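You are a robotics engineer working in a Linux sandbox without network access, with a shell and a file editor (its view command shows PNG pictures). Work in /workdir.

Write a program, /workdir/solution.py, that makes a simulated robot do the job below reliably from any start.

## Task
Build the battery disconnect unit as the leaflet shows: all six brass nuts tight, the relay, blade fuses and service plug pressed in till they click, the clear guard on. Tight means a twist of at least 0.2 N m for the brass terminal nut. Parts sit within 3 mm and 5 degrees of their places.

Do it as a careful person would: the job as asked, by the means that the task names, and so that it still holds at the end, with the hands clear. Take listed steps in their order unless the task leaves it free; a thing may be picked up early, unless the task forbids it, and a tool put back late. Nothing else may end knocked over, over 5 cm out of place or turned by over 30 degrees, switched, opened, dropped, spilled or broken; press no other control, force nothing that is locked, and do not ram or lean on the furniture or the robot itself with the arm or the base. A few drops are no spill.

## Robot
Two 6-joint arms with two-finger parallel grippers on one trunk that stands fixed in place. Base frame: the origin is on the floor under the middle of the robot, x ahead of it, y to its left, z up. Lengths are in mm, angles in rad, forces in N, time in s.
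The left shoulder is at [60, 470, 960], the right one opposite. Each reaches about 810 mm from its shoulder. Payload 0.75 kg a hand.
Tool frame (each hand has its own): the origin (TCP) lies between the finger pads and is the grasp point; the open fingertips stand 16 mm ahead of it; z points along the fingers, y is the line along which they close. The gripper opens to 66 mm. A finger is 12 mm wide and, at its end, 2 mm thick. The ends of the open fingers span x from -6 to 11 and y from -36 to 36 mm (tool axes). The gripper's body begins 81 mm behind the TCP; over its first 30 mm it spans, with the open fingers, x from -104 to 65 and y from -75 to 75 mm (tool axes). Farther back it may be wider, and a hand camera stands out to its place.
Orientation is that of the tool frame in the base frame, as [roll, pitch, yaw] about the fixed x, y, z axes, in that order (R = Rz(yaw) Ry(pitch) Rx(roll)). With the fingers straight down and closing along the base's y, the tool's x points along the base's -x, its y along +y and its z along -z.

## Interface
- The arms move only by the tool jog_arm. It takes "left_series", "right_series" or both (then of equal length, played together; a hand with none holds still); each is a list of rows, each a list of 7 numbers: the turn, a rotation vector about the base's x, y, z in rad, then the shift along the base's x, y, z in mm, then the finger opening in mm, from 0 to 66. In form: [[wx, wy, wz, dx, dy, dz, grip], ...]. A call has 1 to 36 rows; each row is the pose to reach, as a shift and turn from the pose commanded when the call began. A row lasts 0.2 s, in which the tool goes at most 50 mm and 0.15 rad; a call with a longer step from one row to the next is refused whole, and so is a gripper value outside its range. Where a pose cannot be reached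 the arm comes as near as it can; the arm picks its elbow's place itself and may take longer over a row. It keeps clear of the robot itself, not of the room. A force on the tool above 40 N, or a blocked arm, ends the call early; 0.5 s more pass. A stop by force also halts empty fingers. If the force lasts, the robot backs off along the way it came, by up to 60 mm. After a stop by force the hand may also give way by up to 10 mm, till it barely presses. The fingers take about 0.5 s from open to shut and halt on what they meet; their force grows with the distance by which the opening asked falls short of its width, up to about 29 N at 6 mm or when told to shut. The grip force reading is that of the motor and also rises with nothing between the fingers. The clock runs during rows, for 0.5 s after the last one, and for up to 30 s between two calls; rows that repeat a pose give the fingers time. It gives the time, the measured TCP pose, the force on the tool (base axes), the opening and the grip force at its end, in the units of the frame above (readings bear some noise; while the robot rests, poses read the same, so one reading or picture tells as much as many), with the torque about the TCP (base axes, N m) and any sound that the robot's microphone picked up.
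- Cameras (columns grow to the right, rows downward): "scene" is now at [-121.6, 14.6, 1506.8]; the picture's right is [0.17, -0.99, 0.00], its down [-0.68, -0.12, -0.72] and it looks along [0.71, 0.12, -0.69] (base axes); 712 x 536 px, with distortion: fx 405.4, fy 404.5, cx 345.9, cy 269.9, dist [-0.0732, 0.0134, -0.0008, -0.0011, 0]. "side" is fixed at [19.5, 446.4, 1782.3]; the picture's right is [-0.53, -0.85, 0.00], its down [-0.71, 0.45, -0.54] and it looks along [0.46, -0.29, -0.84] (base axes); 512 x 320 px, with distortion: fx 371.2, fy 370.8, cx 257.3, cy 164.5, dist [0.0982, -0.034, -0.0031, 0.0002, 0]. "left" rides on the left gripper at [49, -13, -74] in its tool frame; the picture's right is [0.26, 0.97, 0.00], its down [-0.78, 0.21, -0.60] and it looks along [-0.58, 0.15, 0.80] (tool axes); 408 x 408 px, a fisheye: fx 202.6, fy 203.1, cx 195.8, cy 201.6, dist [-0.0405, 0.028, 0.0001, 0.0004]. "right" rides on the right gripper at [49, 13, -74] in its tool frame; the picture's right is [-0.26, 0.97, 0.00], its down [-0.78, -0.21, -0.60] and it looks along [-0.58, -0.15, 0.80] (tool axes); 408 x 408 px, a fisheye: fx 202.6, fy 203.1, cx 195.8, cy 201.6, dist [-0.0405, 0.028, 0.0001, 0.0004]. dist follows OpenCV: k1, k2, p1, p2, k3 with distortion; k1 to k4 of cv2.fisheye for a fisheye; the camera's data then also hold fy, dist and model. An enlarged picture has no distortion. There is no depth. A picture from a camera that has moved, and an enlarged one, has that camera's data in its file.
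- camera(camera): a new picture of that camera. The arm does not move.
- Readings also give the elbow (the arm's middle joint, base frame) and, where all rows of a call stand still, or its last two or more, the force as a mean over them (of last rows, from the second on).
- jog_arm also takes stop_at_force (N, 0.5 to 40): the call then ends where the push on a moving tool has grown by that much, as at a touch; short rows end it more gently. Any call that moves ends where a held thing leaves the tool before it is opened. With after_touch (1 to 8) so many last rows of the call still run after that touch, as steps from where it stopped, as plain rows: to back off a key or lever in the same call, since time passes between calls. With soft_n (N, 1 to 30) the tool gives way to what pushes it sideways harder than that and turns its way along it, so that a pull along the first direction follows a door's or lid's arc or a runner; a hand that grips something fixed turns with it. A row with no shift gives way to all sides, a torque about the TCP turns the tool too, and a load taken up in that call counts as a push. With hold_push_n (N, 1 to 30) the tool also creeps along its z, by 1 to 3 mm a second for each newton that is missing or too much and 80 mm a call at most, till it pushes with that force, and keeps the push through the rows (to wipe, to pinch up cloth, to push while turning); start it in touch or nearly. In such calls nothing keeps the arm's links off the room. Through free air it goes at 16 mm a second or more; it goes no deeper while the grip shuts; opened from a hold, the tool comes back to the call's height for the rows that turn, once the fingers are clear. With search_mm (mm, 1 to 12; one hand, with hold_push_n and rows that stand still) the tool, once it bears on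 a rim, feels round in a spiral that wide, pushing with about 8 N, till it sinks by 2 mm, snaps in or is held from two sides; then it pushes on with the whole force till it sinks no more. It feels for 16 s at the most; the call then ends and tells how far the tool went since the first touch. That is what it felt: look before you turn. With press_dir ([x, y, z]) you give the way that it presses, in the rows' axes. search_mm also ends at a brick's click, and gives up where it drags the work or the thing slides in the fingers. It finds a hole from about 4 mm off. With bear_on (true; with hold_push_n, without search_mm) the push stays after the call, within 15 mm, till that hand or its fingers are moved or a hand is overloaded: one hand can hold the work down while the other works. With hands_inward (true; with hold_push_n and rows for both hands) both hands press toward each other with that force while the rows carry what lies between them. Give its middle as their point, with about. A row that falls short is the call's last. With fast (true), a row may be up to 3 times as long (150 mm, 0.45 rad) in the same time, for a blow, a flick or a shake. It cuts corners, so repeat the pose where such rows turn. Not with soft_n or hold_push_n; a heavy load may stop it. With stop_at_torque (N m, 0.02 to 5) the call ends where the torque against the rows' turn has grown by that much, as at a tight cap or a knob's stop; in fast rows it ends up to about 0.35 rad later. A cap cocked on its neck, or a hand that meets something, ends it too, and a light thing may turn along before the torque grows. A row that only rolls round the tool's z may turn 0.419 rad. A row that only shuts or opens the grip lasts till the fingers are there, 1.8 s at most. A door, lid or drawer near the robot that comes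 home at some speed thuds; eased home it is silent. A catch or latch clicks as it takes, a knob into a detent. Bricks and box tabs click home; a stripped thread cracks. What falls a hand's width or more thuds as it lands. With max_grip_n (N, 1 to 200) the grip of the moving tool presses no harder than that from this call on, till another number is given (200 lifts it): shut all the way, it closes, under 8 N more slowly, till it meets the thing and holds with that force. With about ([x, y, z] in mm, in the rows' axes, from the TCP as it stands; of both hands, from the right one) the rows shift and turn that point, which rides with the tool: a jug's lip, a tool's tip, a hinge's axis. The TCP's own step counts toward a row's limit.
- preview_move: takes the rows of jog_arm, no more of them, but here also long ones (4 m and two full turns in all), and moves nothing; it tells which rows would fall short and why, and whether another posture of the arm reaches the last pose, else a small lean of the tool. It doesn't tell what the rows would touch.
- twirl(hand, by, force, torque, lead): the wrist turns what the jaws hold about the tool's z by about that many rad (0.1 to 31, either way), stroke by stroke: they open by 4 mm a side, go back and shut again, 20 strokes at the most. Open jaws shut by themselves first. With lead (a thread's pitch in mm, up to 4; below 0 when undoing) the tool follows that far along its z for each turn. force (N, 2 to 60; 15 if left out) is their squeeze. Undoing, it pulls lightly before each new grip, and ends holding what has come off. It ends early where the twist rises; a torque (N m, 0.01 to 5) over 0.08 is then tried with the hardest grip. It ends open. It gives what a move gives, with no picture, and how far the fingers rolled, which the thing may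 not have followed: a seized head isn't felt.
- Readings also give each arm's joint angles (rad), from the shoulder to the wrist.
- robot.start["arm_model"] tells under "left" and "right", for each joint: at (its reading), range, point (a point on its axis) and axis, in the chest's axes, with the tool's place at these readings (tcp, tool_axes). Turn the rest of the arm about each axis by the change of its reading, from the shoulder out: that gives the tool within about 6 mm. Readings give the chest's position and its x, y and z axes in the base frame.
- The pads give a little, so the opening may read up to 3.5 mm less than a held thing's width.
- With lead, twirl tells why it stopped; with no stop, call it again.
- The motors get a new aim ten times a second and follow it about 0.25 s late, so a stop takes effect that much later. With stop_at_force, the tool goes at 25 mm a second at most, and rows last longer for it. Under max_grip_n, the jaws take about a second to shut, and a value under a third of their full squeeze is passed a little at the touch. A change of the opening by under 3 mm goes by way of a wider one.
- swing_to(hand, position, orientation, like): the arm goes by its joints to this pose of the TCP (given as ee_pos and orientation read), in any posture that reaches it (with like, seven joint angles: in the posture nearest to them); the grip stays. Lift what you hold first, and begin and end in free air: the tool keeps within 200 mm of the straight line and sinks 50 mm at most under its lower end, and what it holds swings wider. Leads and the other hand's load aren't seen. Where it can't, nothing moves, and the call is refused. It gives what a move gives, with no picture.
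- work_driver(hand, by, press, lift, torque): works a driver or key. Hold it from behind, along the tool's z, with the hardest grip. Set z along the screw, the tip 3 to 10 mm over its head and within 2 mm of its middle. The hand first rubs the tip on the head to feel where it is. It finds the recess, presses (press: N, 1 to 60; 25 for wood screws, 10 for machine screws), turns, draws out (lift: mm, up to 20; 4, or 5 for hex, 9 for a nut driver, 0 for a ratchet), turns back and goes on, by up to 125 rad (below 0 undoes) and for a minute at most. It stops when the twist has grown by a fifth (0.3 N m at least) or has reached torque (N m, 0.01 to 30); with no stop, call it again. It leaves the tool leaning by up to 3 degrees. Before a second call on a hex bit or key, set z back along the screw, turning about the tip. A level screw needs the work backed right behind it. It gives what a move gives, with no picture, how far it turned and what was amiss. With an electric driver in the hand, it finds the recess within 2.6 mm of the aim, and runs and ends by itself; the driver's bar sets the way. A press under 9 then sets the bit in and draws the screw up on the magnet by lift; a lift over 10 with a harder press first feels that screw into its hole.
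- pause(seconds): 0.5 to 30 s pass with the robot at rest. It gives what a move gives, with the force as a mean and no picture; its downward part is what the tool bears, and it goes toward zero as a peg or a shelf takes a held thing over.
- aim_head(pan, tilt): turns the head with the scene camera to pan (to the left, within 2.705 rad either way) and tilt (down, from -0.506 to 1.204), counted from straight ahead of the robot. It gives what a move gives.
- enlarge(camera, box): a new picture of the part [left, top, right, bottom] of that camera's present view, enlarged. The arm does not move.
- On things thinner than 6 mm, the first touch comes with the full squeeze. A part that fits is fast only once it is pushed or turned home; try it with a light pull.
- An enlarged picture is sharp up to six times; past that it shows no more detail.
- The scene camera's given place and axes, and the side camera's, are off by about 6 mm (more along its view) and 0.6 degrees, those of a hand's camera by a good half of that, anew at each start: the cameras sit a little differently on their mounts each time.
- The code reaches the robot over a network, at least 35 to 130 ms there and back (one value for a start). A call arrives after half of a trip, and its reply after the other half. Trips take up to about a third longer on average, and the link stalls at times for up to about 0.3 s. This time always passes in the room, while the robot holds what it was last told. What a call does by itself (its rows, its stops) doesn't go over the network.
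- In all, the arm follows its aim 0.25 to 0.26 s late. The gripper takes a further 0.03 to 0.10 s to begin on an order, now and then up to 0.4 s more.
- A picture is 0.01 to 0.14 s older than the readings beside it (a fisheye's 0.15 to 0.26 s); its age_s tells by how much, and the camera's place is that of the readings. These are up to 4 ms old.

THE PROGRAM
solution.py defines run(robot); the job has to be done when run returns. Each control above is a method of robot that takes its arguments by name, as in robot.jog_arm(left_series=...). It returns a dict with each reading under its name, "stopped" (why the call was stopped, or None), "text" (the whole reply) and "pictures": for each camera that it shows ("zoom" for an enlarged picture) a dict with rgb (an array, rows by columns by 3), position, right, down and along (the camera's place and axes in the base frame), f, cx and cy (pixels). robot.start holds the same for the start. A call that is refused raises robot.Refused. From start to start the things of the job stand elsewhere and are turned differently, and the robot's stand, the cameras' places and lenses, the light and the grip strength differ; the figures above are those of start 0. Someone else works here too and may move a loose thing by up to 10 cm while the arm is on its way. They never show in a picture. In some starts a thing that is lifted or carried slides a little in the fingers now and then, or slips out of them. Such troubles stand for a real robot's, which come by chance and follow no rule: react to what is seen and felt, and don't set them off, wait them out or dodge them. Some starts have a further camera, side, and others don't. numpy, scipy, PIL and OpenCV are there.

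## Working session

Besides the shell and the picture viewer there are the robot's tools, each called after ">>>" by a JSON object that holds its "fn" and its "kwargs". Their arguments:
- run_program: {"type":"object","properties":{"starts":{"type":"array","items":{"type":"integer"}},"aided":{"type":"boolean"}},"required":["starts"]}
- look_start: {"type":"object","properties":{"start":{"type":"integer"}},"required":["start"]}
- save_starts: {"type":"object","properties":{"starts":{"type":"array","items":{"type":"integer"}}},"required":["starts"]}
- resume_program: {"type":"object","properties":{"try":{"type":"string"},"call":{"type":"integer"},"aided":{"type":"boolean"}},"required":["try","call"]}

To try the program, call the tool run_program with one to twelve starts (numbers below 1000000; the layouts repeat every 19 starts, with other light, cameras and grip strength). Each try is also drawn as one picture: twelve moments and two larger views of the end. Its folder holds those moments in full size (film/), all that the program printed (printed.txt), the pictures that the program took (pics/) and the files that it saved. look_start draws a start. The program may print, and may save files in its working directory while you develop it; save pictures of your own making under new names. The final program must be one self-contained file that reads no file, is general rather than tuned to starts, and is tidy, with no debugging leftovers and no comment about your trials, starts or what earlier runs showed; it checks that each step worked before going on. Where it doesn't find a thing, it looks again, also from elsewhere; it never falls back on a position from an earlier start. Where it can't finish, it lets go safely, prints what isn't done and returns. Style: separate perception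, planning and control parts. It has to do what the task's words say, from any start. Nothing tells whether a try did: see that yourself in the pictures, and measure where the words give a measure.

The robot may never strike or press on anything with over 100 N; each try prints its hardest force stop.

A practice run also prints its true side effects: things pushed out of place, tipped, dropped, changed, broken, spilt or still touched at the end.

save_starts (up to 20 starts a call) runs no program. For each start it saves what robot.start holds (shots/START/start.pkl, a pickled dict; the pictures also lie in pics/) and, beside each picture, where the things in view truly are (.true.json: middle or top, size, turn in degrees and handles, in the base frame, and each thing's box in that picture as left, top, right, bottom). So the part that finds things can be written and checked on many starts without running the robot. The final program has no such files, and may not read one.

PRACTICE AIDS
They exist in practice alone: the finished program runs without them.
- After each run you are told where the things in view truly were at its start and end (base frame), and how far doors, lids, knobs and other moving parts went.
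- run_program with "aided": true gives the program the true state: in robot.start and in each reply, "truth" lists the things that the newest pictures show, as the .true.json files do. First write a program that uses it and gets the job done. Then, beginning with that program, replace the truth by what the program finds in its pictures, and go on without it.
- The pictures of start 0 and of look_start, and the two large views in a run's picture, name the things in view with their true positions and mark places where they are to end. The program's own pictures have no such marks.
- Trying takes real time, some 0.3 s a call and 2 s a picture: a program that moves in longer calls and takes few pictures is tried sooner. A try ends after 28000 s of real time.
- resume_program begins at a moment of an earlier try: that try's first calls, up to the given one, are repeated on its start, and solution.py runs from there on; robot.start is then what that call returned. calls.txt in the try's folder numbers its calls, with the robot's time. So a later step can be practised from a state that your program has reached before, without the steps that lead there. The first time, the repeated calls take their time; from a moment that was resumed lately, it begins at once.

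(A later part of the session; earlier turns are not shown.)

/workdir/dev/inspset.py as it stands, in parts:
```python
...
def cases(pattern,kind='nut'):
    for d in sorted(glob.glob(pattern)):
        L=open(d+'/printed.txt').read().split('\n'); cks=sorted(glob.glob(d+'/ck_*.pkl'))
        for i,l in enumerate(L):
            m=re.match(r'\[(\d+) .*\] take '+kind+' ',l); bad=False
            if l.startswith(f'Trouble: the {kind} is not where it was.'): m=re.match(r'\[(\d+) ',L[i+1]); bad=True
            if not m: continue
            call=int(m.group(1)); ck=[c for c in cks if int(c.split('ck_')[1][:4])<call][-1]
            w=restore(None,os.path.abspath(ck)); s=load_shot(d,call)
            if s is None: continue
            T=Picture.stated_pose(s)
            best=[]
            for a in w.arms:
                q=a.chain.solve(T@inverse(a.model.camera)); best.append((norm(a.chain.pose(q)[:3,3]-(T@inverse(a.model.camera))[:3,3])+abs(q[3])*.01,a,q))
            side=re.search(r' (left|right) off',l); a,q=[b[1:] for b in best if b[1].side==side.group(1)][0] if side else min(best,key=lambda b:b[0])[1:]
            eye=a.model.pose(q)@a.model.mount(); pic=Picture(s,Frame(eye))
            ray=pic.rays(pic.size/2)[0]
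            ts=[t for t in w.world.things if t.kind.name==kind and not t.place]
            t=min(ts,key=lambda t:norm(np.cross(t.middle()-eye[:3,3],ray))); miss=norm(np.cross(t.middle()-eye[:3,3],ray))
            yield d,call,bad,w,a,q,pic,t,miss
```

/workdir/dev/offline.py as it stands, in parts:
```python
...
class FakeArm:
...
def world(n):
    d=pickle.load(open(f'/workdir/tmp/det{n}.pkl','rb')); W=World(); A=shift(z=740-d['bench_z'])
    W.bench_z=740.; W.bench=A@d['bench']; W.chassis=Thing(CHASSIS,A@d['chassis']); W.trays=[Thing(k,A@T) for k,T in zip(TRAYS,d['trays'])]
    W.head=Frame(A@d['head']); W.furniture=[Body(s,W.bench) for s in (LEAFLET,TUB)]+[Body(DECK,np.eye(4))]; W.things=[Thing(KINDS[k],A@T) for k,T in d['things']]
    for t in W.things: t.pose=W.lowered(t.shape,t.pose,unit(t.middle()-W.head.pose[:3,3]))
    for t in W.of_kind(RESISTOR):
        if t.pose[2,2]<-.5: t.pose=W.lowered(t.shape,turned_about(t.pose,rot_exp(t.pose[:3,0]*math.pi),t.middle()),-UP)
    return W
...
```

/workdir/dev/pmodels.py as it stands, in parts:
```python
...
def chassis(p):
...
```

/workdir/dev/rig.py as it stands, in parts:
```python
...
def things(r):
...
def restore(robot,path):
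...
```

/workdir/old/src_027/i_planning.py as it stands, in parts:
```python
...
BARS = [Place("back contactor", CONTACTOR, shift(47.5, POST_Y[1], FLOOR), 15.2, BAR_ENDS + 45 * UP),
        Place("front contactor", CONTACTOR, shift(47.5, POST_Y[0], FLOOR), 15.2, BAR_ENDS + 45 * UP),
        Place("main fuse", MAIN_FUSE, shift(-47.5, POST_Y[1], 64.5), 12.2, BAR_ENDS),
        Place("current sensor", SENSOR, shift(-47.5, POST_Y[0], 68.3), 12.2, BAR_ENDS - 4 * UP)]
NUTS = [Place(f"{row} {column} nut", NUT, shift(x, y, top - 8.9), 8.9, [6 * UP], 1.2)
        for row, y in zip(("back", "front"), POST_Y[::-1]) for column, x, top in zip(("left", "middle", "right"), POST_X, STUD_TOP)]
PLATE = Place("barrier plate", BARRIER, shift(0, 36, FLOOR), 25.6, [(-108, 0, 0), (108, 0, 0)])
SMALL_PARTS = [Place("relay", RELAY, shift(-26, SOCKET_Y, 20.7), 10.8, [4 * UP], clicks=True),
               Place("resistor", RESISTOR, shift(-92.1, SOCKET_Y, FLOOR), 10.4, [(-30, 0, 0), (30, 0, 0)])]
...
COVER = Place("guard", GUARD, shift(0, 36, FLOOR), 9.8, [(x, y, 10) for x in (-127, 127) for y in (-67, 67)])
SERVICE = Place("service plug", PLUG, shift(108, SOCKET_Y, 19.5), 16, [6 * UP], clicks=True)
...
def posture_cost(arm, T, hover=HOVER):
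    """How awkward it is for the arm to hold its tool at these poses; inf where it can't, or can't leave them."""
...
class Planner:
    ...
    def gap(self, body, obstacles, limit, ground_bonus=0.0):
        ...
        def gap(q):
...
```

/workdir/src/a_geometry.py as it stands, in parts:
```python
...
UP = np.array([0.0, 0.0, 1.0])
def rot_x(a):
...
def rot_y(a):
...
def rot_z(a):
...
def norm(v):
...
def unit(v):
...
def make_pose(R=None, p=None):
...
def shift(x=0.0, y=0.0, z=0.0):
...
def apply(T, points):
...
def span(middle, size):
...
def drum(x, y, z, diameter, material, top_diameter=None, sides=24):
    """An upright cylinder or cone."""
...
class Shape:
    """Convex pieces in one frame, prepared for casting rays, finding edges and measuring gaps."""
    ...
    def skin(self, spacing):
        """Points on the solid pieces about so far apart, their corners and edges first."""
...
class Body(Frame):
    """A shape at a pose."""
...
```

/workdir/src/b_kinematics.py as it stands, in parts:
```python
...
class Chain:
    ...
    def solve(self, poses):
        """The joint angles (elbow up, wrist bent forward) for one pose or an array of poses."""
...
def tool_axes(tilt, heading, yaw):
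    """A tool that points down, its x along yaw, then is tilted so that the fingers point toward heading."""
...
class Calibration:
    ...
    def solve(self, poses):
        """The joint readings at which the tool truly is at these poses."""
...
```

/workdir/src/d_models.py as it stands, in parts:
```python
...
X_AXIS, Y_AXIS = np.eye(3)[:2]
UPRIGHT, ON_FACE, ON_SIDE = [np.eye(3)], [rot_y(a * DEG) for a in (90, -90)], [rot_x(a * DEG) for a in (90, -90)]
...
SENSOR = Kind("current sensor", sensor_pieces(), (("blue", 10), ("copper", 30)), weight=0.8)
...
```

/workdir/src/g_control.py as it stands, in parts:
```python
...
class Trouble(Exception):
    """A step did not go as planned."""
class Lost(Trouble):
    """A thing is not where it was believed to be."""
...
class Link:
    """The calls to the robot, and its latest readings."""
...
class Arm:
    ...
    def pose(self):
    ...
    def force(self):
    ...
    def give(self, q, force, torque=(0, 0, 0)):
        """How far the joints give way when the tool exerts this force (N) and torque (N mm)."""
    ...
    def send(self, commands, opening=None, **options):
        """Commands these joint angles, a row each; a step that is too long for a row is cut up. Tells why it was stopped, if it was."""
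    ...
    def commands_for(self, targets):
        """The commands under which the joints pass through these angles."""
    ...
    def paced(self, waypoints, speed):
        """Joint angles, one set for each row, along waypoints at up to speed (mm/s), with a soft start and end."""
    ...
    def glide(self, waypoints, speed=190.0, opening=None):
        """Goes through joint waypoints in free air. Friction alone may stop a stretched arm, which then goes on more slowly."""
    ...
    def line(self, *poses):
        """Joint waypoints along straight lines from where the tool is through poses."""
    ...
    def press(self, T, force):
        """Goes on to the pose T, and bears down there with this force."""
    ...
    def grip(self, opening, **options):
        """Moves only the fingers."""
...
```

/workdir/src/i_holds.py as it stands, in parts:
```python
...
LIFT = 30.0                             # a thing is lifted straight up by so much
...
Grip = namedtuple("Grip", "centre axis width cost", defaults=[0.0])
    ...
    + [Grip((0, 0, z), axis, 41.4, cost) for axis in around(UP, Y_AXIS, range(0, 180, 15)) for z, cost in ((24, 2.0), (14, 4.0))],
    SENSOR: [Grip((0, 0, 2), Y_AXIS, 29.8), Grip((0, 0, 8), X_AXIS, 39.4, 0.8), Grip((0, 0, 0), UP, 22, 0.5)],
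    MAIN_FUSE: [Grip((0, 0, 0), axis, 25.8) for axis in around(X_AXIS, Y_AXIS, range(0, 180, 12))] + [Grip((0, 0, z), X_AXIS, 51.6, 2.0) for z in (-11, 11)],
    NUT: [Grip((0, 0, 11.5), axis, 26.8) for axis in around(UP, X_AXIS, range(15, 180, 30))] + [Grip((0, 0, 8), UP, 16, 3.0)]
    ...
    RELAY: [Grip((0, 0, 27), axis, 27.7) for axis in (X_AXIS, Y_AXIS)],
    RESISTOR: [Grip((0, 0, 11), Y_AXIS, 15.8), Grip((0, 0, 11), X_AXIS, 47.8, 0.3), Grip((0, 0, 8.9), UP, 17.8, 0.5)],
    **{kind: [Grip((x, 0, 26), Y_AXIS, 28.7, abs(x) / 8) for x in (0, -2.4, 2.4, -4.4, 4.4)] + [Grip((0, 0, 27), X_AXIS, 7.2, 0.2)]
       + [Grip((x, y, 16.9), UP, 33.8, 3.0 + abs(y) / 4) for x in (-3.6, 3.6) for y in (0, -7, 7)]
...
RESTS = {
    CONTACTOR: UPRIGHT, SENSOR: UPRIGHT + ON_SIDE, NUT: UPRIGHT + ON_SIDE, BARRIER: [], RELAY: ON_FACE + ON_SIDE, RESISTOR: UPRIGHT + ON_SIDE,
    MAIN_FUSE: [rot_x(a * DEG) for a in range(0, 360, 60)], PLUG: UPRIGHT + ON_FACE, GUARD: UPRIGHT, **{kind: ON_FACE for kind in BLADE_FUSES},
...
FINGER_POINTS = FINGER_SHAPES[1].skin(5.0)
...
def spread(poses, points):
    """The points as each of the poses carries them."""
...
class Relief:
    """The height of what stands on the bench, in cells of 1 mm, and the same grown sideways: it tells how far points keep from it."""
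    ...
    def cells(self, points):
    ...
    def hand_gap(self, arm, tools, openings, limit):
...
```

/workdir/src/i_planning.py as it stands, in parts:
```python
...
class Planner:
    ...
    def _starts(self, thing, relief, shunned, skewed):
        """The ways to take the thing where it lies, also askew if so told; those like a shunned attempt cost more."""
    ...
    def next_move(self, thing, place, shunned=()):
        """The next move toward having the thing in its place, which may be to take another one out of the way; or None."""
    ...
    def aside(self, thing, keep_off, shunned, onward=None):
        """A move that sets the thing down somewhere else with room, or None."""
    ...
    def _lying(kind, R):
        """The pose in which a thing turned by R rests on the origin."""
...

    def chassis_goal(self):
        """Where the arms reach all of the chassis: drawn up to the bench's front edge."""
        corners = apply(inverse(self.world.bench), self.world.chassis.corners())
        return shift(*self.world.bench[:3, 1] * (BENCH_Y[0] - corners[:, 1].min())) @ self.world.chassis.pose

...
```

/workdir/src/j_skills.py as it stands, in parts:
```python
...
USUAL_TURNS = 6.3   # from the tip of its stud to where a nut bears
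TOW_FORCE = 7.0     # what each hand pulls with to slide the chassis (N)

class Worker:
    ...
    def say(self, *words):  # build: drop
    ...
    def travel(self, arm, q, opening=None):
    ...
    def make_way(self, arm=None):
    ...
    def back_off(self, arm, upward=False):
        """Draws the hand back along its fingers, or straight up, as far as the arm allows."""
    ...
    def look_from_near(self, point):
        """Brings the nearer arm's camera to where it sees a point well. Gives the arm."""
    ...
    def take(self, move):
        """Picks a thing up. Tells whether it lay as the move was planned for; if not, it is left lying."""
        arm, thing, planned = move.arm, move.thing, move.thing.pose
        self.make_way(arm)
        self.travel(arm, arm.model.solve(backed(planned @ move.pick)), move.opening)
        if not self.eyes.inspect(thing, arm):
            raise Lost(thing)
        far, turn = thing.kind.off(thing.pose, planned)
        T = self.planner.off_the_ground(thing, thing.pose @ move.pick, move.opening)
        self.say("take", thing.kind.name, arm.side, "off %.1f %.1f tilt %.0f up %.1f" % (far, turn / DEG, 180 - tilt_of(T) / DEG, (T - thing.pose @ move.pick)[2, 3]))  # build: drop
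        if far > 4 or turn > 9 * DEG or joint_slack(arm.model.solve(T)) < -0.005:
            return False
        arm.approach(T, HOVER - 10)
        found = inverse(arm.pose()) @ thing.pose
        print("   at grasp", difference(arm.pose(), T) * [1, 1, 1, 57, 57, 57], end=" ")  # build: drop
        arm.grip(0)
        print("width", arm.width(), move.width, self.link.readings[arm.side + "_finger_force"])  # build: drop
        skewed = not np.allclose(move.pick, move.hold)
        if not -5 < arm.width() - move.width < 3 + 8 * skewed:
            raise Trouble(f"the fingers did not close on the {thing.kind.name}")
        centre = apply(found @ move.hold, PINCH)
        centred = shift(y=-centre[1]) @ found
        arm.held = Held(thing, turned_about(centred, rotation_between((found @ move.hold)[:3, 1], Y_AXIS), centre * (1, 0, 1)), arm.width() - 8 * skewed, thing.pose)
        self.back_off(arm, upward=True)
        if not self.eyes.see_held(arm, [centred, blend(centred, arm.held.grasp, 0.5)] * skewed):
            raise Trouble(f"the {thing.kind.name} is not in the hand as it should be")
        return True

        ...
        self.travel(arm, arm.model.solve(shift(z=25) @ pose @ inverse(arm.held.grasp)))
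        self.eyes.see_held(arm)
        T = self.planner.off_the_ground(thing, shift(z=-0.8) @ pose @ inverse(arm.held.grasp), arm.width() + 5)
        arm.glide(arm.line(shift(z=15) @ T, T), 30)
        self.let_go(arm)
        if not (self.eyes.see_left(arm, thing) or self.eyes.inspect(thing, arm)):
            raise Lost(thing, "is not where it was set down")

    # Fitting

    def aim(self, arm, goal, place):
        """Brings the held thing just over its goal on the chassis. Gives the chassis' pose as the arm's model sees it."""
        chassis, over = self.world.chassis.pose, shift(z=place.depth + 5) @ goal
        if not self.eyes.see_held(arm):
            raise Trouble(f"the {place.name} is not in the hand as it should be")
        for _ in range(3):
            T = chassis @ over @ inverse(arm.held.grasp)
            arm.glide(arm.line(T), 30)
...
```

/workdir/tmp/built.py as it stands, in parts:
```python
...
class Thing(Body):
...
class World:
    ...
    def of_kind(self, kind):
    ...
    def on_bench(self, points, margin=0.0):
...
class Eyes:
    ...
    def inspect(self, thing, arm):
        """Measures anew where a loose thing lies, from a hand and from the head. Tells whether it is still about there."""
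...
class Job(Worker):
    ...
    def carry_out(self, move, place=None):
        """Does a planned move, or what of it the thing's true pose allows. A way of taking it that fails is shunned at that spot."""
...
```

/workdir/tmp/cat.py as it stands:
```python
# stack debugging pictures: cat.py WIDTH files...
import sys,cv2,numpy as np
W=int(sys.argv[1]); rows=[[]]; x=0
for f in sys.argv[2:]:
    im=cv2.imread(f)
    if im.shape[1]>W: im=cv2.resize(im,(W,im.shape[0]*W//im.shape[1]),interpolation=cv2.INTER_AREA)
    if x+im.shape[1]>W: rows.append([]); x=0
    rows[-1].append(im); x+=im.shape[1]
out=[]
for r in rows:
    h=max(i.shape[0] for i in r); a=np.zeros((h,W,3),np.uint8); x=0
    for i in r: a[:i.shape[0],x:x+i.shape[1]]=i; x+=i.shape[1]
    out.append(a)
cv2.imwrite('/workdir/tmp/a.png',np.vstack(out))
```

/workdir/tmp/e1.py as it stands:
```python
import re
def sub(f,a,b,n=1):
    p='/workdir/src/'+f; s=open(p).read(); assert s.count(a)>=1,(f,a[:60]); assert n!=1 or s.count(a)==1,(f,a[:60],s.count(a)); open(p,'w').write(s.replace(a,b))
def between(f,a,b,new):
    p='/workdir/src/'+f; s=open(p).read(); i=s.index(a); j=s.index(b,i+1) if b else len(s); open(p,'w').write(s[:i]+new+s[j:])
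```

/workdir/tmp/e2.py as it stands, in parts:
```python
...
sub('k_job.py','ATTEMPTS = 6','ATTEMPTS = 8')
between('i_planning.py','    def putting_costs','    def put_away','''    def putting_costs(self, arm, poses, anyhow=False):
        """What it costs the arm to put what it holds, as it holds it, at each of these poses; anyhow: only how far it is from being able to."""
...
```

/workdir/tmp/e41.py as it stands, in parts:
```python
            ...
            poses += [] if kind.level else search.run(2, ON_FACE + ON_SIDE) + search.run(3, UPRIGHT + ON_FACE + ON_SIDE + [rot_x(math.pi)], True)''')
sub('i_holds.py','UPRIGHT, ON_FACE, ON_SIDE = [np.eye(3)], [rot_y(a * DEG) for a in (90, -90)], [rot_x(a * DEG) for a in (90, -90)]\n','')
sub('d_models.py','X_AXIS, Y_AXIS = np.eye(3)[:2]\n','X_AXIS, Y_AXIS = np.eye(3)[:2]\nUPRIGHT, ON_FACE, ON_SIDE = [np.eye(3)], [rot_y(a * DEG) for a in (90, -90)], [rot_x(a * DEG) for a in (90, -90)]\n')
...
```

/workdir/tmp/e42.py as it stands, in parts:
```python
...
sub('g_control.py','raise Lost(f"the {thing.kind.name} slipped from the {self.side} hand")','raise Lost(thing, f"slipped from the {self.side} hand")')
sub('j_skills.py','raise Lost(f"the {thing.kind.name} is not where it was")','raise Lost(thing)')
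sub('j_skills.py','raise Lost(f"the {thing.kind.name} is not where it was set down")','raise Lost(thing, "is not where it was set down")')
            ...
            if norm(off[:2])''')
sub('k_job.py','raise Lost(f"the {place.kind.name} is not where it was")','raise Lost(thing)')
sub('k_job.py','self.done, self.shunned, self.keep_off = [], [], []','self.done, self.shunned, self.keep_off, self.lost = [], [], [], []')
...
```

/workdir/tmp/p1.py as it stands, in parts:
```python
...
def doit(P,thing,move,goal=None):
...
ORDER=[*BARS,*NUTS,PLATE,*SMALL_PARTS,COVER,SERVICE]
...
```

```bash
cd /workdir; cat > tmp/ed.py <<'EOF'
from e1 import *
sub('i_planning.py','''    def chassis_goal(self):''','''    def drag(self, thing):
        """For a low thing that leaves no room for the fingers: an arm, the pose in which
        its shut fingers bear on top of it, and the way to slide it to where it can be taken."""
        relief, alone, middle = self.relief([thing]), Relief([thing], self.world.bench_z), thing.middle()
        top, ground = np.r_[middle[:2], alone.grown[5].ravel()[alone.cells(middle)]], self.world.ground(middle[None])[0]
        outline = np.maximum(apply(thing.pose, thing.shape.skin(4.0)), (-np.inf, -np.inf, ground + 3))
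        turns = [tool_axes(tilt * DEG, heading, heading + yaw * DEG) for tilt in range(0, 55, 9) for heading in np.arange(-6, 7) * 15 * DEG for yaw in (0, 180)]
        tools = np.array([make_pose(R, top - R @ FINGER_POINTS[np.argmin(FINGER_POINTS @ R[2])] * (1, 1, 1)) for R in turns])
        best = np.inf, None
        for heading, length in itertools.product(np.arange(0, 360, 30) * DEG, (30, 60) if top[2] < ground + 32 else ()):
            path = np.array([shift(far * math.cos(heading), far * math.sin(heading)) for far in np.linspace(0, length, 7)])
            gaps, there = relief.gap(path, outline, 2.0), Thing(thing.kind, path[-1] @ thing.pose)
            if gaps.min() < gaps[0] or gaps[-1] < 2 or np.ptp(self.world.ground(spread(path, middle[None]))) or not self.world.on_bench(there.middle(), 30):
                continue
            onward = self._starts(there, relief, (), False).costs.min() + length / 40
            for arm in self.arms if onward < best[0] else ():
                costs = posture_cost(arm, tools) + posture_cost(arm, path[-1] @ tools) + onward
                costs[relief.hand_gap(arm, path[::3, None] @ tools, 0.0, 2.0).min(0) < 1] = np.inf
                if costs.min() < best[0]:
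                    best = costs.min(), (arm, tools[costs.argmin()], path[-1, :3, 3])
        if best[1] is None:
            raise Trouble(f"no hand can get at the {thing.kind.name}")
        return best[1]

    def chassis_goal(self):'''.replace(' * (1, 1, 1)',''))
sub('j_skills.py','''    # Fitting
''','''    def drag(self, thing):
        """Slides a thing into the open under the fingertips."""
        arm, T, way = self.planner.drag(thing)
        self.make_way(arm)
        arm.grip(0)
        self.travel(arm, arm.model.solve(shift(z=LIFT) @ T))
        arm.glide(arm.line(shift(z=3) @ T), 30)
        arm.press(T, DRAG_FORCE)
        start, postures = arm.pose(), arm.paced(arm.line(shift(*way) @ T), 20)
        arm.send(arm.commands_for(postures) + [arm.give(q, DRAG_FORCE * (unit(way) / 2 - UP)) for q in postures])
        self.say("dragged", way, (start - T)[:3, 3], (arm.pose() - T)[:3, 3], arm.force())  # build: drop
        thing.pose = shift(*(arm.pose() - start)[:2, 3]) @ thing.pose
        self.back_off(arm, upward=True)
        if not self.eyes.inspect(thing, self.look_from_near(thing.middle())):
            raise Lost(thing, "did not come along")

    # Fitting
''')
sub('j_skills.py','TOW_FORCE = 7.0 ','DRAG_FORCE = 7.0    # what the fingertips bear down with to slide a thing (N)\nTOW_FORCE = 7.0 ')
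sub('k_job.py','''                raise Lost(thing)
            if thing.place:''','''                raise Lost(thing)
            elif not self.planner.aside(thing, (), self.shunned):
                self.drag(thing)
            if thing.place:''')
EOF
cd tmp && python3 ed.py; cd ..; cat > tmp/a.py <<'EOF'
from rig import *
w=restore(None,'036_start16/ck_0989*'); P=w.planner; W=w.world
t=W.of_kind(BLADE_FUSES[1])[0]; t0=time.process_time()
arm,T,way=P.drag(t); print(arm.side,T,way,arm.model.solve(T),time.process_time()-t0)
t.pose=shift(*way)@t.pose; m=P.next_move(t,SMALL_PARTS[3]); print(P.cost,m.final)
EOF
./py tmp/a.py; cat > tmp/p4.py <<'EOF'
# every kind from every way of lying: does a chain of moves reach the place?
from p1 import *
import copy
FACES={'up':np.eye(3),'down':rot_x(math.pi),'x+':rot_y(math.pi/2),'y+':rot_x(math.pi/2)}
def one(place,face,spot,yaw,n=15):
    W=world(n); arms=[FakeArm(s) for s in SIDES]; P=Planner(W,arms); P.holds=H
    W.chassis.pose=P.chassis_goal(); W.things=[]
    for p in ORDER[:ORDER.index(place)]:
        t=Thing(p.kind,W.chassis.pose@p.pose); t.place=p; W.things.append(t)
    c=apply(W.bench,(*spot,0)); c[2]=W.ground(c[None])[0]
    t=Thing(place.kind,shift(*c)@P._lying(place.kind,rot_z(yaw)@FACES[face])); W.things.append(t); s=''
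    for k in range(5):
        m=P.next_move(t,place)
        if not m: return s+'FAIL'
        s+='%.0f:'%P.cost+doit(P,t,m)+' '
        if m.final: return s
    return s+'LOOP'
CASES=[(BARS[0],('down','y+')),(BARS[3],('down','y+')),(NUTS[2],('down','y+')),(PLATE,('y+','up')),(SMALL_PARTS[0],('up','down','x+')),(SMALL_PARTS[1],('down','y+')),(SMALL_PARTS[3],('down','y+','x+')),(COVER,('down','y+')),(SERVICE,('down','x+','y+'))]
for place,faces in CASES[int(sys.argv[1])::2]:
    for face in faces:
        print(place.name,face,' | '.join(one(place,face,spot,yaw) for spot,yaw in (((-300,-110),0.5),((-520,-50),2.0),((500,-100),4.0))),flush=True)
EOF
./py tmp/p4.py 0 > tmp/o1.txt 2>&1 & ./py tmp/p4.py 1 > tmp/o2.txt 2>&1; wait; cat tmp/o1.txt tmp/o2.txt
```

```text
right [[  -0.61   -0.5     0.61  700.29]
 [  -0.35    0.87    0.35 -149.93]
 [  -0.71    0.     -0.71  764.58]
 [   0.      0.      0.      1.  ]] [ -0. -60.   0.] [ 0.44  1.08  0.97  0.21  0.3  -0.27] 0.5445340679999999
4.129044651105668 True
back contactor down inf:L0>0 inf:L0>0 inf:L0>0 inf:L0>0 inf:L0>0 LOOP | inf:L0>0 inf:L0>0 inf:L0>0 inf:L0>0 inf:L0>0 LOOP | inf:R0>0 inf:R0>0 inf:R0>0 inf:R0>0 inf:R0>0 LOOP
back contactor y+ 12:L38>52 2:L30>30  | 12:L38>52 2:L30>30  | 11:R38>52 1:R30>30 
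back right nut down 13:L53>40 4:L40>53  | 14:L38>54 4:L40>53  | 13:R38>54 3:R47>45 
back right nut y+ 4:L40>53  | 4:L40>53  | 3:R47>45 
relay up 0:L0>0  | 0:L0>0  | 1:R22>22 
relay down 9:L38>52 3:L52>38  | 9:L52>38 3:L45>45  | 9:R38>52 3:R38>52 
relay x+ 3:L45>45  | 3:L52>38  | 3:R38>52 
green blade fuse down 11:L38>52 4:L52>38  | 11:L52>38 4:L52>38  | 11:R38>52 4:R45>45 
green blade fuse y+ 13:L38>52 4:L52>38  | 13:L52>38 4:L52>38  | 13:R38>52 4:R52>37 
green blade fuse x+ 7:L0>0 4:L52>38  | 4:L52>38  | 4:R45>45 
service plug down 14:L45>45 7:L38>52 2:L22>23  | 14:L38>52 7:L38>52 2:L22>23  | 9:R52>38 3:R52>37 
service plug x+ 7:L45>45 2:L22>23  | 7:L45>45 2:L22>23  | 3:R45>45 
service plug y+ 7:L45>45 2:L22>23  | 8:L38>52 2:L22>23  | 6:R45>45 0:R0>0 
current sensor down inf:L0>0 inf:L0>0 inf:L0>0 inf:L0>0 inf:L0>0 LOOP | inf:L0>0 inf:L0>0 inf:L0>0 inf:L0>0 inf:L0>0 LOOP | inf:R0>0 inf:R0>0 inf:R0>0 inf:R0>0 inf:R0>0 LOOP
current sensor y+ 4:L38>53  | 4:L38>53  | 9:R45>45 2:R38>37 
barrier plate y+ FAIL | FAIL | FAIL
barrier plate up 1:L15>15  | 1:L15>15  | 2:R38>37 
resistor down inf:L0>0 inf:L0>0 inf:L0>0 inf:L0>0 inf:L0>0 LOOP | inf:L0>0 inf:L0>0 inf:L0>0 inf:L0>0 inf:L0>0 LOOP | inf:R0>0 inf:R0>0 inf:R0>0 inf:R0>0 inf:R0>0 LOOP
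resistor y+ 6:L38>52 0:L0>0  | 6:L38>52 0:L0>0  | 9:R38>52 3:R30>30 
guard down FAIL | FAIL | FAIL
guard y+ FAIL | FAIL | FAIL
```

```bash
cd /workdir; for d in runs/0[23]*_start*; do n=$(grep -h "slipped from" $d/printed.txt | sed 's/Trouble: the //; s/ slipped.*//' | tr '\n' ','); [ -n "$n" ] && echo $d $n; done; grep -n -A5 "^def sensor_pieces\|^def contactor_pieces" src/d_models.py | cut -c1-220; cat > tmp/ed.py <<'EOF'
from e1 import *
sub('i_holds.py','CONTACTOR: UPRIGHT, SENSOR','CONTACTOR: UPRIGHT + ON_SIDE, SENSOR')
sub('i_holds.py','''Grip((0, 0, 8.9), UP, 17.8, 0.5)],''','''Grip((0, 0, 8.9), UP, 17.8, 0.5)]
    + [Grip((0, y, z), X_AXIS, 47.8, 3.0) for y in (-5, 5) for z in (7, 9.5)],''')
sub('i_holds.py','''Grip((0, 0, 0), UP, 22, 0.5)],''','''Grip((0, 0, 0), UP, 22, 0.5)]
    + [Grip((0, y, 3), X_AXIS, 39.4, 3.0) for y in (-12, 12)],''')
EOF
cd tmp && python3 ed.py; cd ..; sed -i 's/^CASES=.*/CASES=[(BARS[0],("down",)),(BARS[3],("down",)),(SMALL_PARTS[1],("down",))]/' tmp/p4.py; ./py tmp/p4.py 0 > tmp/o1.txt 2>&1 & ./py tmp/p4.py 1 > tmp/o2.txt 2>&1; wait; cat tmp/o1.txt tmp/o2.txt
```

```text
runs/028_start4 nut,
runs/031_start1 contactor,guard,
runs/031_start12 main fuse,
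runs/031_start3 current sensor,
runs/031_start6 nut,
runs/032_start1 contactor,
runs/033_start1 nut,
runs/033_start3 nut,
runs/033_start6 current sensor,
runs/033_start9 nut,
runs/036_start12 nut,nut,nut,nut,nut,nut,
runs/036_start14 nut,
runs/036_start17 nut,nut,
55:def contactor_pieces():
56-    return [drum(0, 0, (0, 36.2), 41.3, "black"), drum(0, 0, (36.2, 50), 41.5, "cream")] + drilled_bar(118.7, 19.5, (44, 47), "copper")
57-
58-
59:def sensor_pieces():
60-    pieces = [box(span(0, 39.4), span(0, 29.8), span(0, 22), "blue", 2.0), patch(span(0, 16.1), span(0, 10.4), 11, "black")]
61-    return pieces + drilled_bar(118.7, 19.7, span(-3.8, BAR), "copper")
62-
63-
64-def main_fuse_pieces():
back contactor down 20:L45>45 12:L38>52 2:L30>30  | 20:L38>52 12:L38>52 2:L30>30  | 20:R45>45 11:R38>52 1:R30>30 
resistor down 17:L52>38 6:L38>52 0:L0>0  | 18:L45>45 6:L38>52 0:L0>0  | 19:R45>45 9:R38>52 3:R30>30 
current sensor down inf:L0>0 inf:L0>0 inf:L0>0 inf:L0>0 inf:L0>0 LOOP | inf:L0>0 inf:L0>0 inf:L0>0 inf:L0>0 inf:L0>0 LOOP | inf:R0>0 inf:R0>0 inf:R0>0 inf:R0>0 inf:R0>0 LOOP
```

```bash
cd /workdir; cat > tmp/ed.py <<'EOF'
from e1 import *
sub('i_holds.py','''
    + [Grip((0, y, 3), X_AXIS, 39.4, 3.0) for y in (-12, 12)],''',',')
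EOF
cd tmp && python3 ed.py; cd ..; cat >> dev/rig.py <<'EOF'

# ---- dev runs end after an hour of the robot's time
LIMIT=[3700]
_call=Link.call
def _limited(s,name,**a):
    if s.readings['clock']>LIMIT[0]: raise RuntimeError('dev time limit')
    return _call(s,name,**a)
Link.call=_limited
EOF
cat > solution.py <<'EOF'
import sys; sys.path.insert(0,'/workdir/dev')
from rig import *
def run(robot):
    w=restore(robot,'036_start16/ck_0080*.pkl')
    t=w.world.of_kind(BLADE_FUSES[1])[0]
    print(w.eyes.inspect(t,w.look_from_near(t.middle())),t.middle(),w.planner.aside(t,(),()))
    w.drag(t); print(t.middle())
    m=w.planner.aside(t,(),()); w.carry_out(m); print(t.middle())
    print(' '*2500)
EOF
```

```text
(no output)
```

>>> {"fn": "resume_program", "kwargs": {"try": "036_start16", "call": 80}}

```text
start 16: the program crashed; ended at 134 s after 3 calls; force stops 0; side effects: none; picture: runs/040_start16/film.png
truly, at the start (base frame, mm): disconnect unit chassis middle [503.0, 75.0, 778.0], turned -90.0 degrees; contactor middle [698.0, -263.0, 765.0], turned -35.0 degrees; contactor middle [368.0, -428.0, 765.0], turned 18.0 degrees; main fuse middle [574.0, -253.0, 761.0], turned 91.0 degrees; current sensor middle [528.0, -298.0, 768.0], turned -90.0 degrees; barrier plate middle [469.0, 380.0, 780.0], turned -90.0 degrees; precharge resistor middle [366.0, -189.0, 757.0], turned -45.0 degrees; clear touch guard middle [576.0, 380.0, 795.0], turned -90.0 degrees; brass terminal nut middle [353.0, 401.0, 756.0], turned -140.0 degrees; brass terminal nut middle [355.0, 191.0, 748.0], turned 30.0 degrees; brass terminal nut middle [391.0, 582.0, 748.0], turned 109.0 degrees; brass terminal nut middle [304.0, 308.0, 748.0], turned 46.0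 degrees; brass terminal nut middle [426.0, 243.0, 756.0], turned 139.0 degrees; brass terminal nut middle [298.0, 154.0, 748.0], turned 46.0 degrees; precharge relay middle [561.0, -392.0, 758.0], turned 29.0 degrees; yellow blade fuse middle [403.0, -319.0, 759.0], turned 158.0 degrees
truly, at the end (base frame, mm): disconnect unit chassis middle [503.0, 75.0, 778.0], turned -90.0 degrees; contactor middle [698.0, -263.0, 765.0], turned -35.0 degrees; contactor middle [368.0, -428.0, 765.0], turned 18.0 degrees; main fuse middle [574.0, -253.0, 761.0], turned 91.0 degrees; current sensor middle [528.0, -298.0, 768.0], turned -90.0 degrees; barrier plate middle [469.0, 380.0, 780.0], turned -90.0 degrees; precharge resistor middle [366.0, -189.0, 757.0], turned -45.0 degrees; clear touch guard middle [576.0, 380.0, 795.0], turned -90.0 degrees; brass terminal nut middle [353.0, 401.0, 756.0], turned -140.0 degrees; brass terminal nut middle [355.0, 191.0, 748.0], turned 30.0 degrees; brass terminal nut middle [391.0, 582.0, 748.0], turned 109.0 degrees; brass terminal nut middle [304.0, 308.0, 748.0], turned 46.0 degrees; brass terminal nut middle [426.0, 243.0, 756.0], turned 139.0 degrees; brass terminal nut middle [298.0, 154.0, 748.0], turned 46.0 degrees; precharge relay middle [561.0, -392.0, 758.0], turned 29.0 degrees; yellow blade fuse middle [403.0, -319.0, 759.0], turned 158.0 degrees
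RESTORE differs 0.31622776601680197
True [ 705.1  -147.72  742.64] None
Traceback (most recent call last):
  File "solution.py", line 7, in run
    w.drag(t); print(t.middle())
    ~~~~~~^^^
  File "/workdir/src/j_skills.py", line 131, in drag
    arm, T, way = self.planner.drag(thing)
                  ~~~~~~~~~~~~~~~~~^^^^^^^
  File "/workdir/src/i_planning.py", line 246, in drag
    raise Trouble(f"no hand can get at the {thing.kind.name}")
g_control.Trouble: no hand can get at the green blade fuse
```

```bash
cd /workdir; cut -c1-200 runs/040_start16/printed.txt; ls runs/040_start16
```

```text
RESTORE differs 0.31622776601680197
True [ 705.1  -147.72  742.64] None
Traceback (most recent call last):
  File "solution.py", line 7, in run
    w.drag(t); print(t.middle())
    ~~~~~~^^^
  File "/workdir/src/j_skills.py", line 131, in drag
    arm, T, way = self.planner.drag(thing)
                  ~~~~~~~~~~~~~~~~~^^^^^^^
  File "/workdir/src/i_planning.py", line 246, in drag
    raise Trouble(f"no hand can get at the {thing.kind.name}")
g_control.Trouble: no hand can get at the green blade fuse
calls.txt
f001_inspect.jpg
film
film.png
pics
printed.txt
solution.py
```

```bash
cd /workdir; cat > solution.py <<'EOF'
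import sys; sys.path.insert(0,'/workdir/dev')
from rig import *
def run(robot):
    w=restore(robot,'036_start16/ck_0080*.pkl')
    t=w.world.of_kind(BLADE_FUSES[1])[0]
    print(w.eyes.inspect(t,w.look_from_near(t.middle())),t.middle(),w.planner.aside(t,(),()))
    zone=Body(Shape([drum(*t.middle()[:2], span(w.world.bench_z, 2 * FLOOR), 460, "clear")]), np.eye(4))
    for o in sorted(w.world.things,key=lambda o:norm(o.middle()-t.middle()))[1:4]:
        try: w.planner.drag(t); break
        except Trouble: pass
        print('aside',o.kind.name); w.carry_out(w.planner.aside(o,[zone],()))
    w.drag(t); print(t.middle())
    m=w.planner.aside(t,(),()); w.carry_out(m); print(t.middle())
    print(' '*2500)
EOF
```

```text
(no output)
```

>>> {"fn": "resume_program", "kwargs": {"try": "036_start16", "call": 80}}

```text
start 16: the program crashed; ended at 181 s after 25 calls; force stops 0; side effects: none; picture: runs/041_start16/film.png
truly, at the start (base frame, mm): disconnect unit chassis middle [503.0, 75.0, 778.0], turned -90.0 degrees; contactor middle [698.0, -263.0, 765.0], turned -35.0 degrees; contactor middle [368.0, -428.0, 765.0], turned 18.0 degrees; main fuse middle [574.0, -253.0, 761.0], turned 91.0 degrees; current sensor middle [528.0, -298.0, 768.0], turned -90.0 degrees; barrier plate middle [469.0, 380.0, 780.0], turned -90.0 degrees; precharge resistor middle [366.0, -189.0, 757.0], turned -45.0 degrees; clear touch guard middle [576.0, 380.0, 795.0], turned -90.0 degrees; brass terminal nut middle [353.0, 401.0, 756.0], turned -140.0 degrees; brass terminal nut middle [355.0, 191.0, 748.0], turned 30.0 degrees; brass terminal nut middle [391.0, 582.0, 748.0], turned 109.0 degrees; brass terminal nut middle [304.0, 308.0, 748.0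], turned 46.0 degrees; brass terminal nut middle [426.0, 243.0, 756.0], turned 139.0 degrees; brass terminal nut middle [298.0, 154.0, 748.0], turned 46.0 degrees; precharge relay middle [561.0, -392.0, 758.0], turned 29.0 degrees; yellow blade fuse middle [403.0, -319.0, 759.0], turned 158.0 degrees
truly, at the end (base frame, mm): disconnect unit chassis middle [503.0, 75.0, 778.0], turned -90.0 degrees; contactor middle [689.0, -443.0, 765.0], turned -44.0 degrees; contactor middle [368.0, -428.0, 765.0], turned 18.0 degrees; main fuse middle [574.0, -253.0, 761.0], turned 91.0 degrees; current sensor middle [528.0, -298.0, 768.0], turned -90.0 degrees; barrier plate middle [469.0, 380.0, 780.0], turned -90.0 degrees; precharge resistor middle [366.0, -189.0, 757.0], turned -45.0 degrees; clear touch guard middle [576.0, 380.0, 795.0], turned -90.0 degrees; brass terminal nut middle [353.0, 401.0, 756.0], turned -140.0 degrees; brass terminal nut middle [355.0, 191.0, 748.0], turned 30.0 degrees; brass terminal nut middle [391.0, 582.0, 748.0], turned 109.0 degrees; brass terminal nut middle [304.0, 308.0, 748.0], turned 46.0 degrees; brass terminal nut middle [426.0, 243.0, 756.0], turned 139.0 degrees; brass terminal nut middle [298.0, 154.0, 748.0], turned 46.0 degrees; precharge relay middle [561.0, -392.0, 758.0], turned 29.0 degrees; yellow blade fuse middle [403.0, -319.0, 759.0], turned 158.0 degrees
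RESTORE differs 0.31622776601680197
True [ 705.16 -146.91  742.59] None
aside contactor
[85 140s c5 f2] take contactor right off 1.2 0.4 tilt 53 up 0.0
   at grasp [-0.98 -0.18 -0.4  -0.03  0.3  -0.28] width 41.5 41.4 33.7
   held q 0.52 [-0.78  0.03  0.48 -0.04 -0.48  0.83]
   held q 0.54 [-0.09  0.09  0.11  0.12 -0.08  0.2 ]
   left q 0.51 [ 1.44 -0.63 -0.61  0.02 -0.9   0.21]
[100 169s c6 f5] dragged [ 30.   -51.96   0.  ] [0.76 0.38 0.32] [ 17.72 -32.16  -7.22] [-32.6   3.4  19.2]
   miss glide back_off [ 0.04  2.08  2.2   0.2  -0.33  0.44] q [ 0.37  1.06  0.93  0.36  0.41 -0.45] dq [  1.25  -2.38   0.27  15.59  -2.33 -18.85] way [-1. -1.  1. -1.  1.  1.] F [ 27.2   8.3 -11.2]
[ 705.24 -145.54  743.44]
Traceback (most recent call last):
  File "solution.py", line 13, in run
    m=w.planner.aside(t,(),()); w.carry_out(m); print(t.middle())
                                ~~~~~~~~~~~^^^
  File "/workdir/src/k_job.py", line 102, in carry_out
    arm, thing = move.arm, move.thing
                 ^^^^^^^^
AttributeError: 'NoneType' object has no attribute 'arm'
```

```bash
cd /workdir; cut -c1-200 runs/041_start16/printed.txt; ls runs/041_start16
```

```text
RESTORE differs 0.31622776601680197
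True [ 705.16 -146.91  742.59] None
aside contactor
[85 140s c5 f2] take contactor right off 1.2 0.4 tilt 53 up 0.0
   at grasp [-0.98 -0.18 -0.4  -0.03  0.3  -0.28] width 41.5 41.4 33.7
   held q 0.52 [-0.78  0.03  0.48 -0.04 -0.48  0.83]
   held q 0.54 [-0.09  0.09  0.11  0.12 -0.08  0.2 ]
   left q 0.51 [ 1.44 -0.63 -0.61  0.02 -0.9   0.21]
[100 169s c6 f5] dragged [ 30.   -51.96   0.  ] [0.76 0.38 0.32] [ 17.72 -32.16  -7.22] [-32.6   3.4  19.2]
   miss glide back_off [ 0.04  2.08  2.2   0.2  -0.33  0.44] q [ 0.37  1.06  0.93  0.36  0.41 -0.45] dq [  1.25  -2.38   0.27  15.59  -2.33 -18.85] way [-1. -1.  1. -1.  1.  1.] F [ 27.2   8.3 -11.2]
[ 705.24 -145.54  743.44]
Traceback (most recent call last):
  File "solution.py", line 13, in run
    m=w.planner.aside(t,(),()); w.carry_out(m); print(t.middle())
                                ~~~~~~~~~~~^^^
  File "/workdir/src/k_job.py", line 102, in carry_out
    arm, thing = move.arm, move.thing
                 ^^^^^^^^
AttributeError: 'NoneType' object has no attribute 'arm'
calls.txt
f001_inspect.jpg
f002_inspect.jpg
f003_refit.jpg
f004_refit.jpg
f005_refit.jpg
f006_inspect.jpg
film
film.png
pics
printed.txt
solution.py
```

```bash
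cd /workdir; grep -n -A5 "^def blade_fuse_pieces" src/d_models.py | cut -c1-240; grep -n -A28 "^class Shape" src/a_geometry.py | cut -c1-170; grep -n -A12 "def skin\|def gap" src/a_geometry.py | cut -c1-170; ./py tmp/cat.py 1100 runs/041_start16/f006*
```

```text
88:def blade_fuse_pieces(colour):
89-    pieces = [box(span(0, 7.2), span(0, 28.7), (11.8, 30.2), colour), box(span(0, 8.2), span(0, 28.8), (30.2, 33.8), colour)]
90-    return pieces + blades(2.6, 2.9, 10.8, 11.8, "steel")
91-
92-
93-def plug_pieces():
194:class Shape:
195-    """Convex pieces in one frame, prepared for casting rays, finding edges and measuring gaps."""
196-
197-    def __init__(self, pieces):
198-        self.pieces = pieces
199-        self.points = np.vstack([p.points for p in pieces])
200-        self.material = np.array([p.material for p in pieces])
201-        self.solid = np.array([p.face is None for p in pieces])
202-        self.opaque = self.material != MATERIAL["clear"]
203-        self.low = np.array([p.points.min(0) for p in pieces]) - 0.06
204-        self.high = np.array([p.points.max(0) for p in pieces]) + 0.06
205-        self.bounds = np.array([self.low.min(0), self.high.max(0)])
206-        self.middle = self.bounds.mean(0)
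207-        self.hull = self.points[ConvexHull(self.points).vertices]
208-        self.radius = float(np.linalg.norm(self.points - self.middle, axis=1).max())
209-        self.planes = np.zeros((len(pieces), MOST_PLANES, 4), np.float32)
210-        ends, normals, owners, first = [], [], [], 0
211-        for k, piece in enumerate(pieces):
212-            planes, edges = piece.hull()
213-            self.planes[k] = planes[np.arange(MOST_PLANES) % len(planes)]
214-            for i, j, a, b in edges if piece.has_edges else ():
215-                ends.append((first + i, first + j))
216-                normals.append((a, b))
217-                owners.append(k)
218-            first += len(piece.points)
219-        ends, owners = np.array(ends, int).reshape(-1, 2), np.array(owners, int)
220-        # Where two pieces of one material share an edge there is a seam, and nothing to see.
221-        keys = np.c_[np.round(self.points[ends].sum(1), 2), self.material[owners]]
222-        _, key, repeats = np.unique(keys, axis=0, return_inverse=True, return_counts=True)
258:    def skin(self, spacing):
259-        """Points on the solid pieces about so far apart, their corners and edges first."""
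260-        corners, edges, faces = [self.hull], [], []
261-        for piece in itertools.compress(self.pieces, self.solid):
262-            edges += [np.linspace(*piece.points[[i, j]], int(2 * self.radius / spacing) + 2) for i, j, _, _ in piece.hull()[1]]
263-            for a, b, c in piece.points[ConvexHull(piece.points).simplices]:
264-                count = int(1.5 * max(norm(b - a), norm(c - a)) / spacing) + 2
265-                faces.append(np.linspace(a, np.linspace(b, c, count), count).reshape(-1, 3))
266-        points = np.vstack(corners + edges + faces)
267-        return points[np.unique(np.floor(points / spacing), axis=0, return_index=True)[1]]
268-
269:    def gap(self, points, limit):
270-        """How far each point lies outside the solid pieces (below 0 inside), up to limit."""
271-        result = np.full(len(points), float(limit))
272-        near = np.flatnonzero(((points > self.bounds[0] - limit) & (points < self.bounds[1] + limit)).all(1))
273-        if len(near):
274-            p, pieces = points[near], np.flatnonzero(self.solid)
275-            inside = ((p[:, None] > self.low[pieces] - limit) & (p[:, None] < self.high[pieces] + limit)).all(2)
276-            point, piece = np.nonzero(inside)
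277-            planes = self.planes[pieces[piece]]
278-            np.minimum.at(result, near[point], (np.einsum("npk,nk->np", planes[..., :3], p[point]) + planes[..., 3]).max(1))
279-        return result
280-
281-
```

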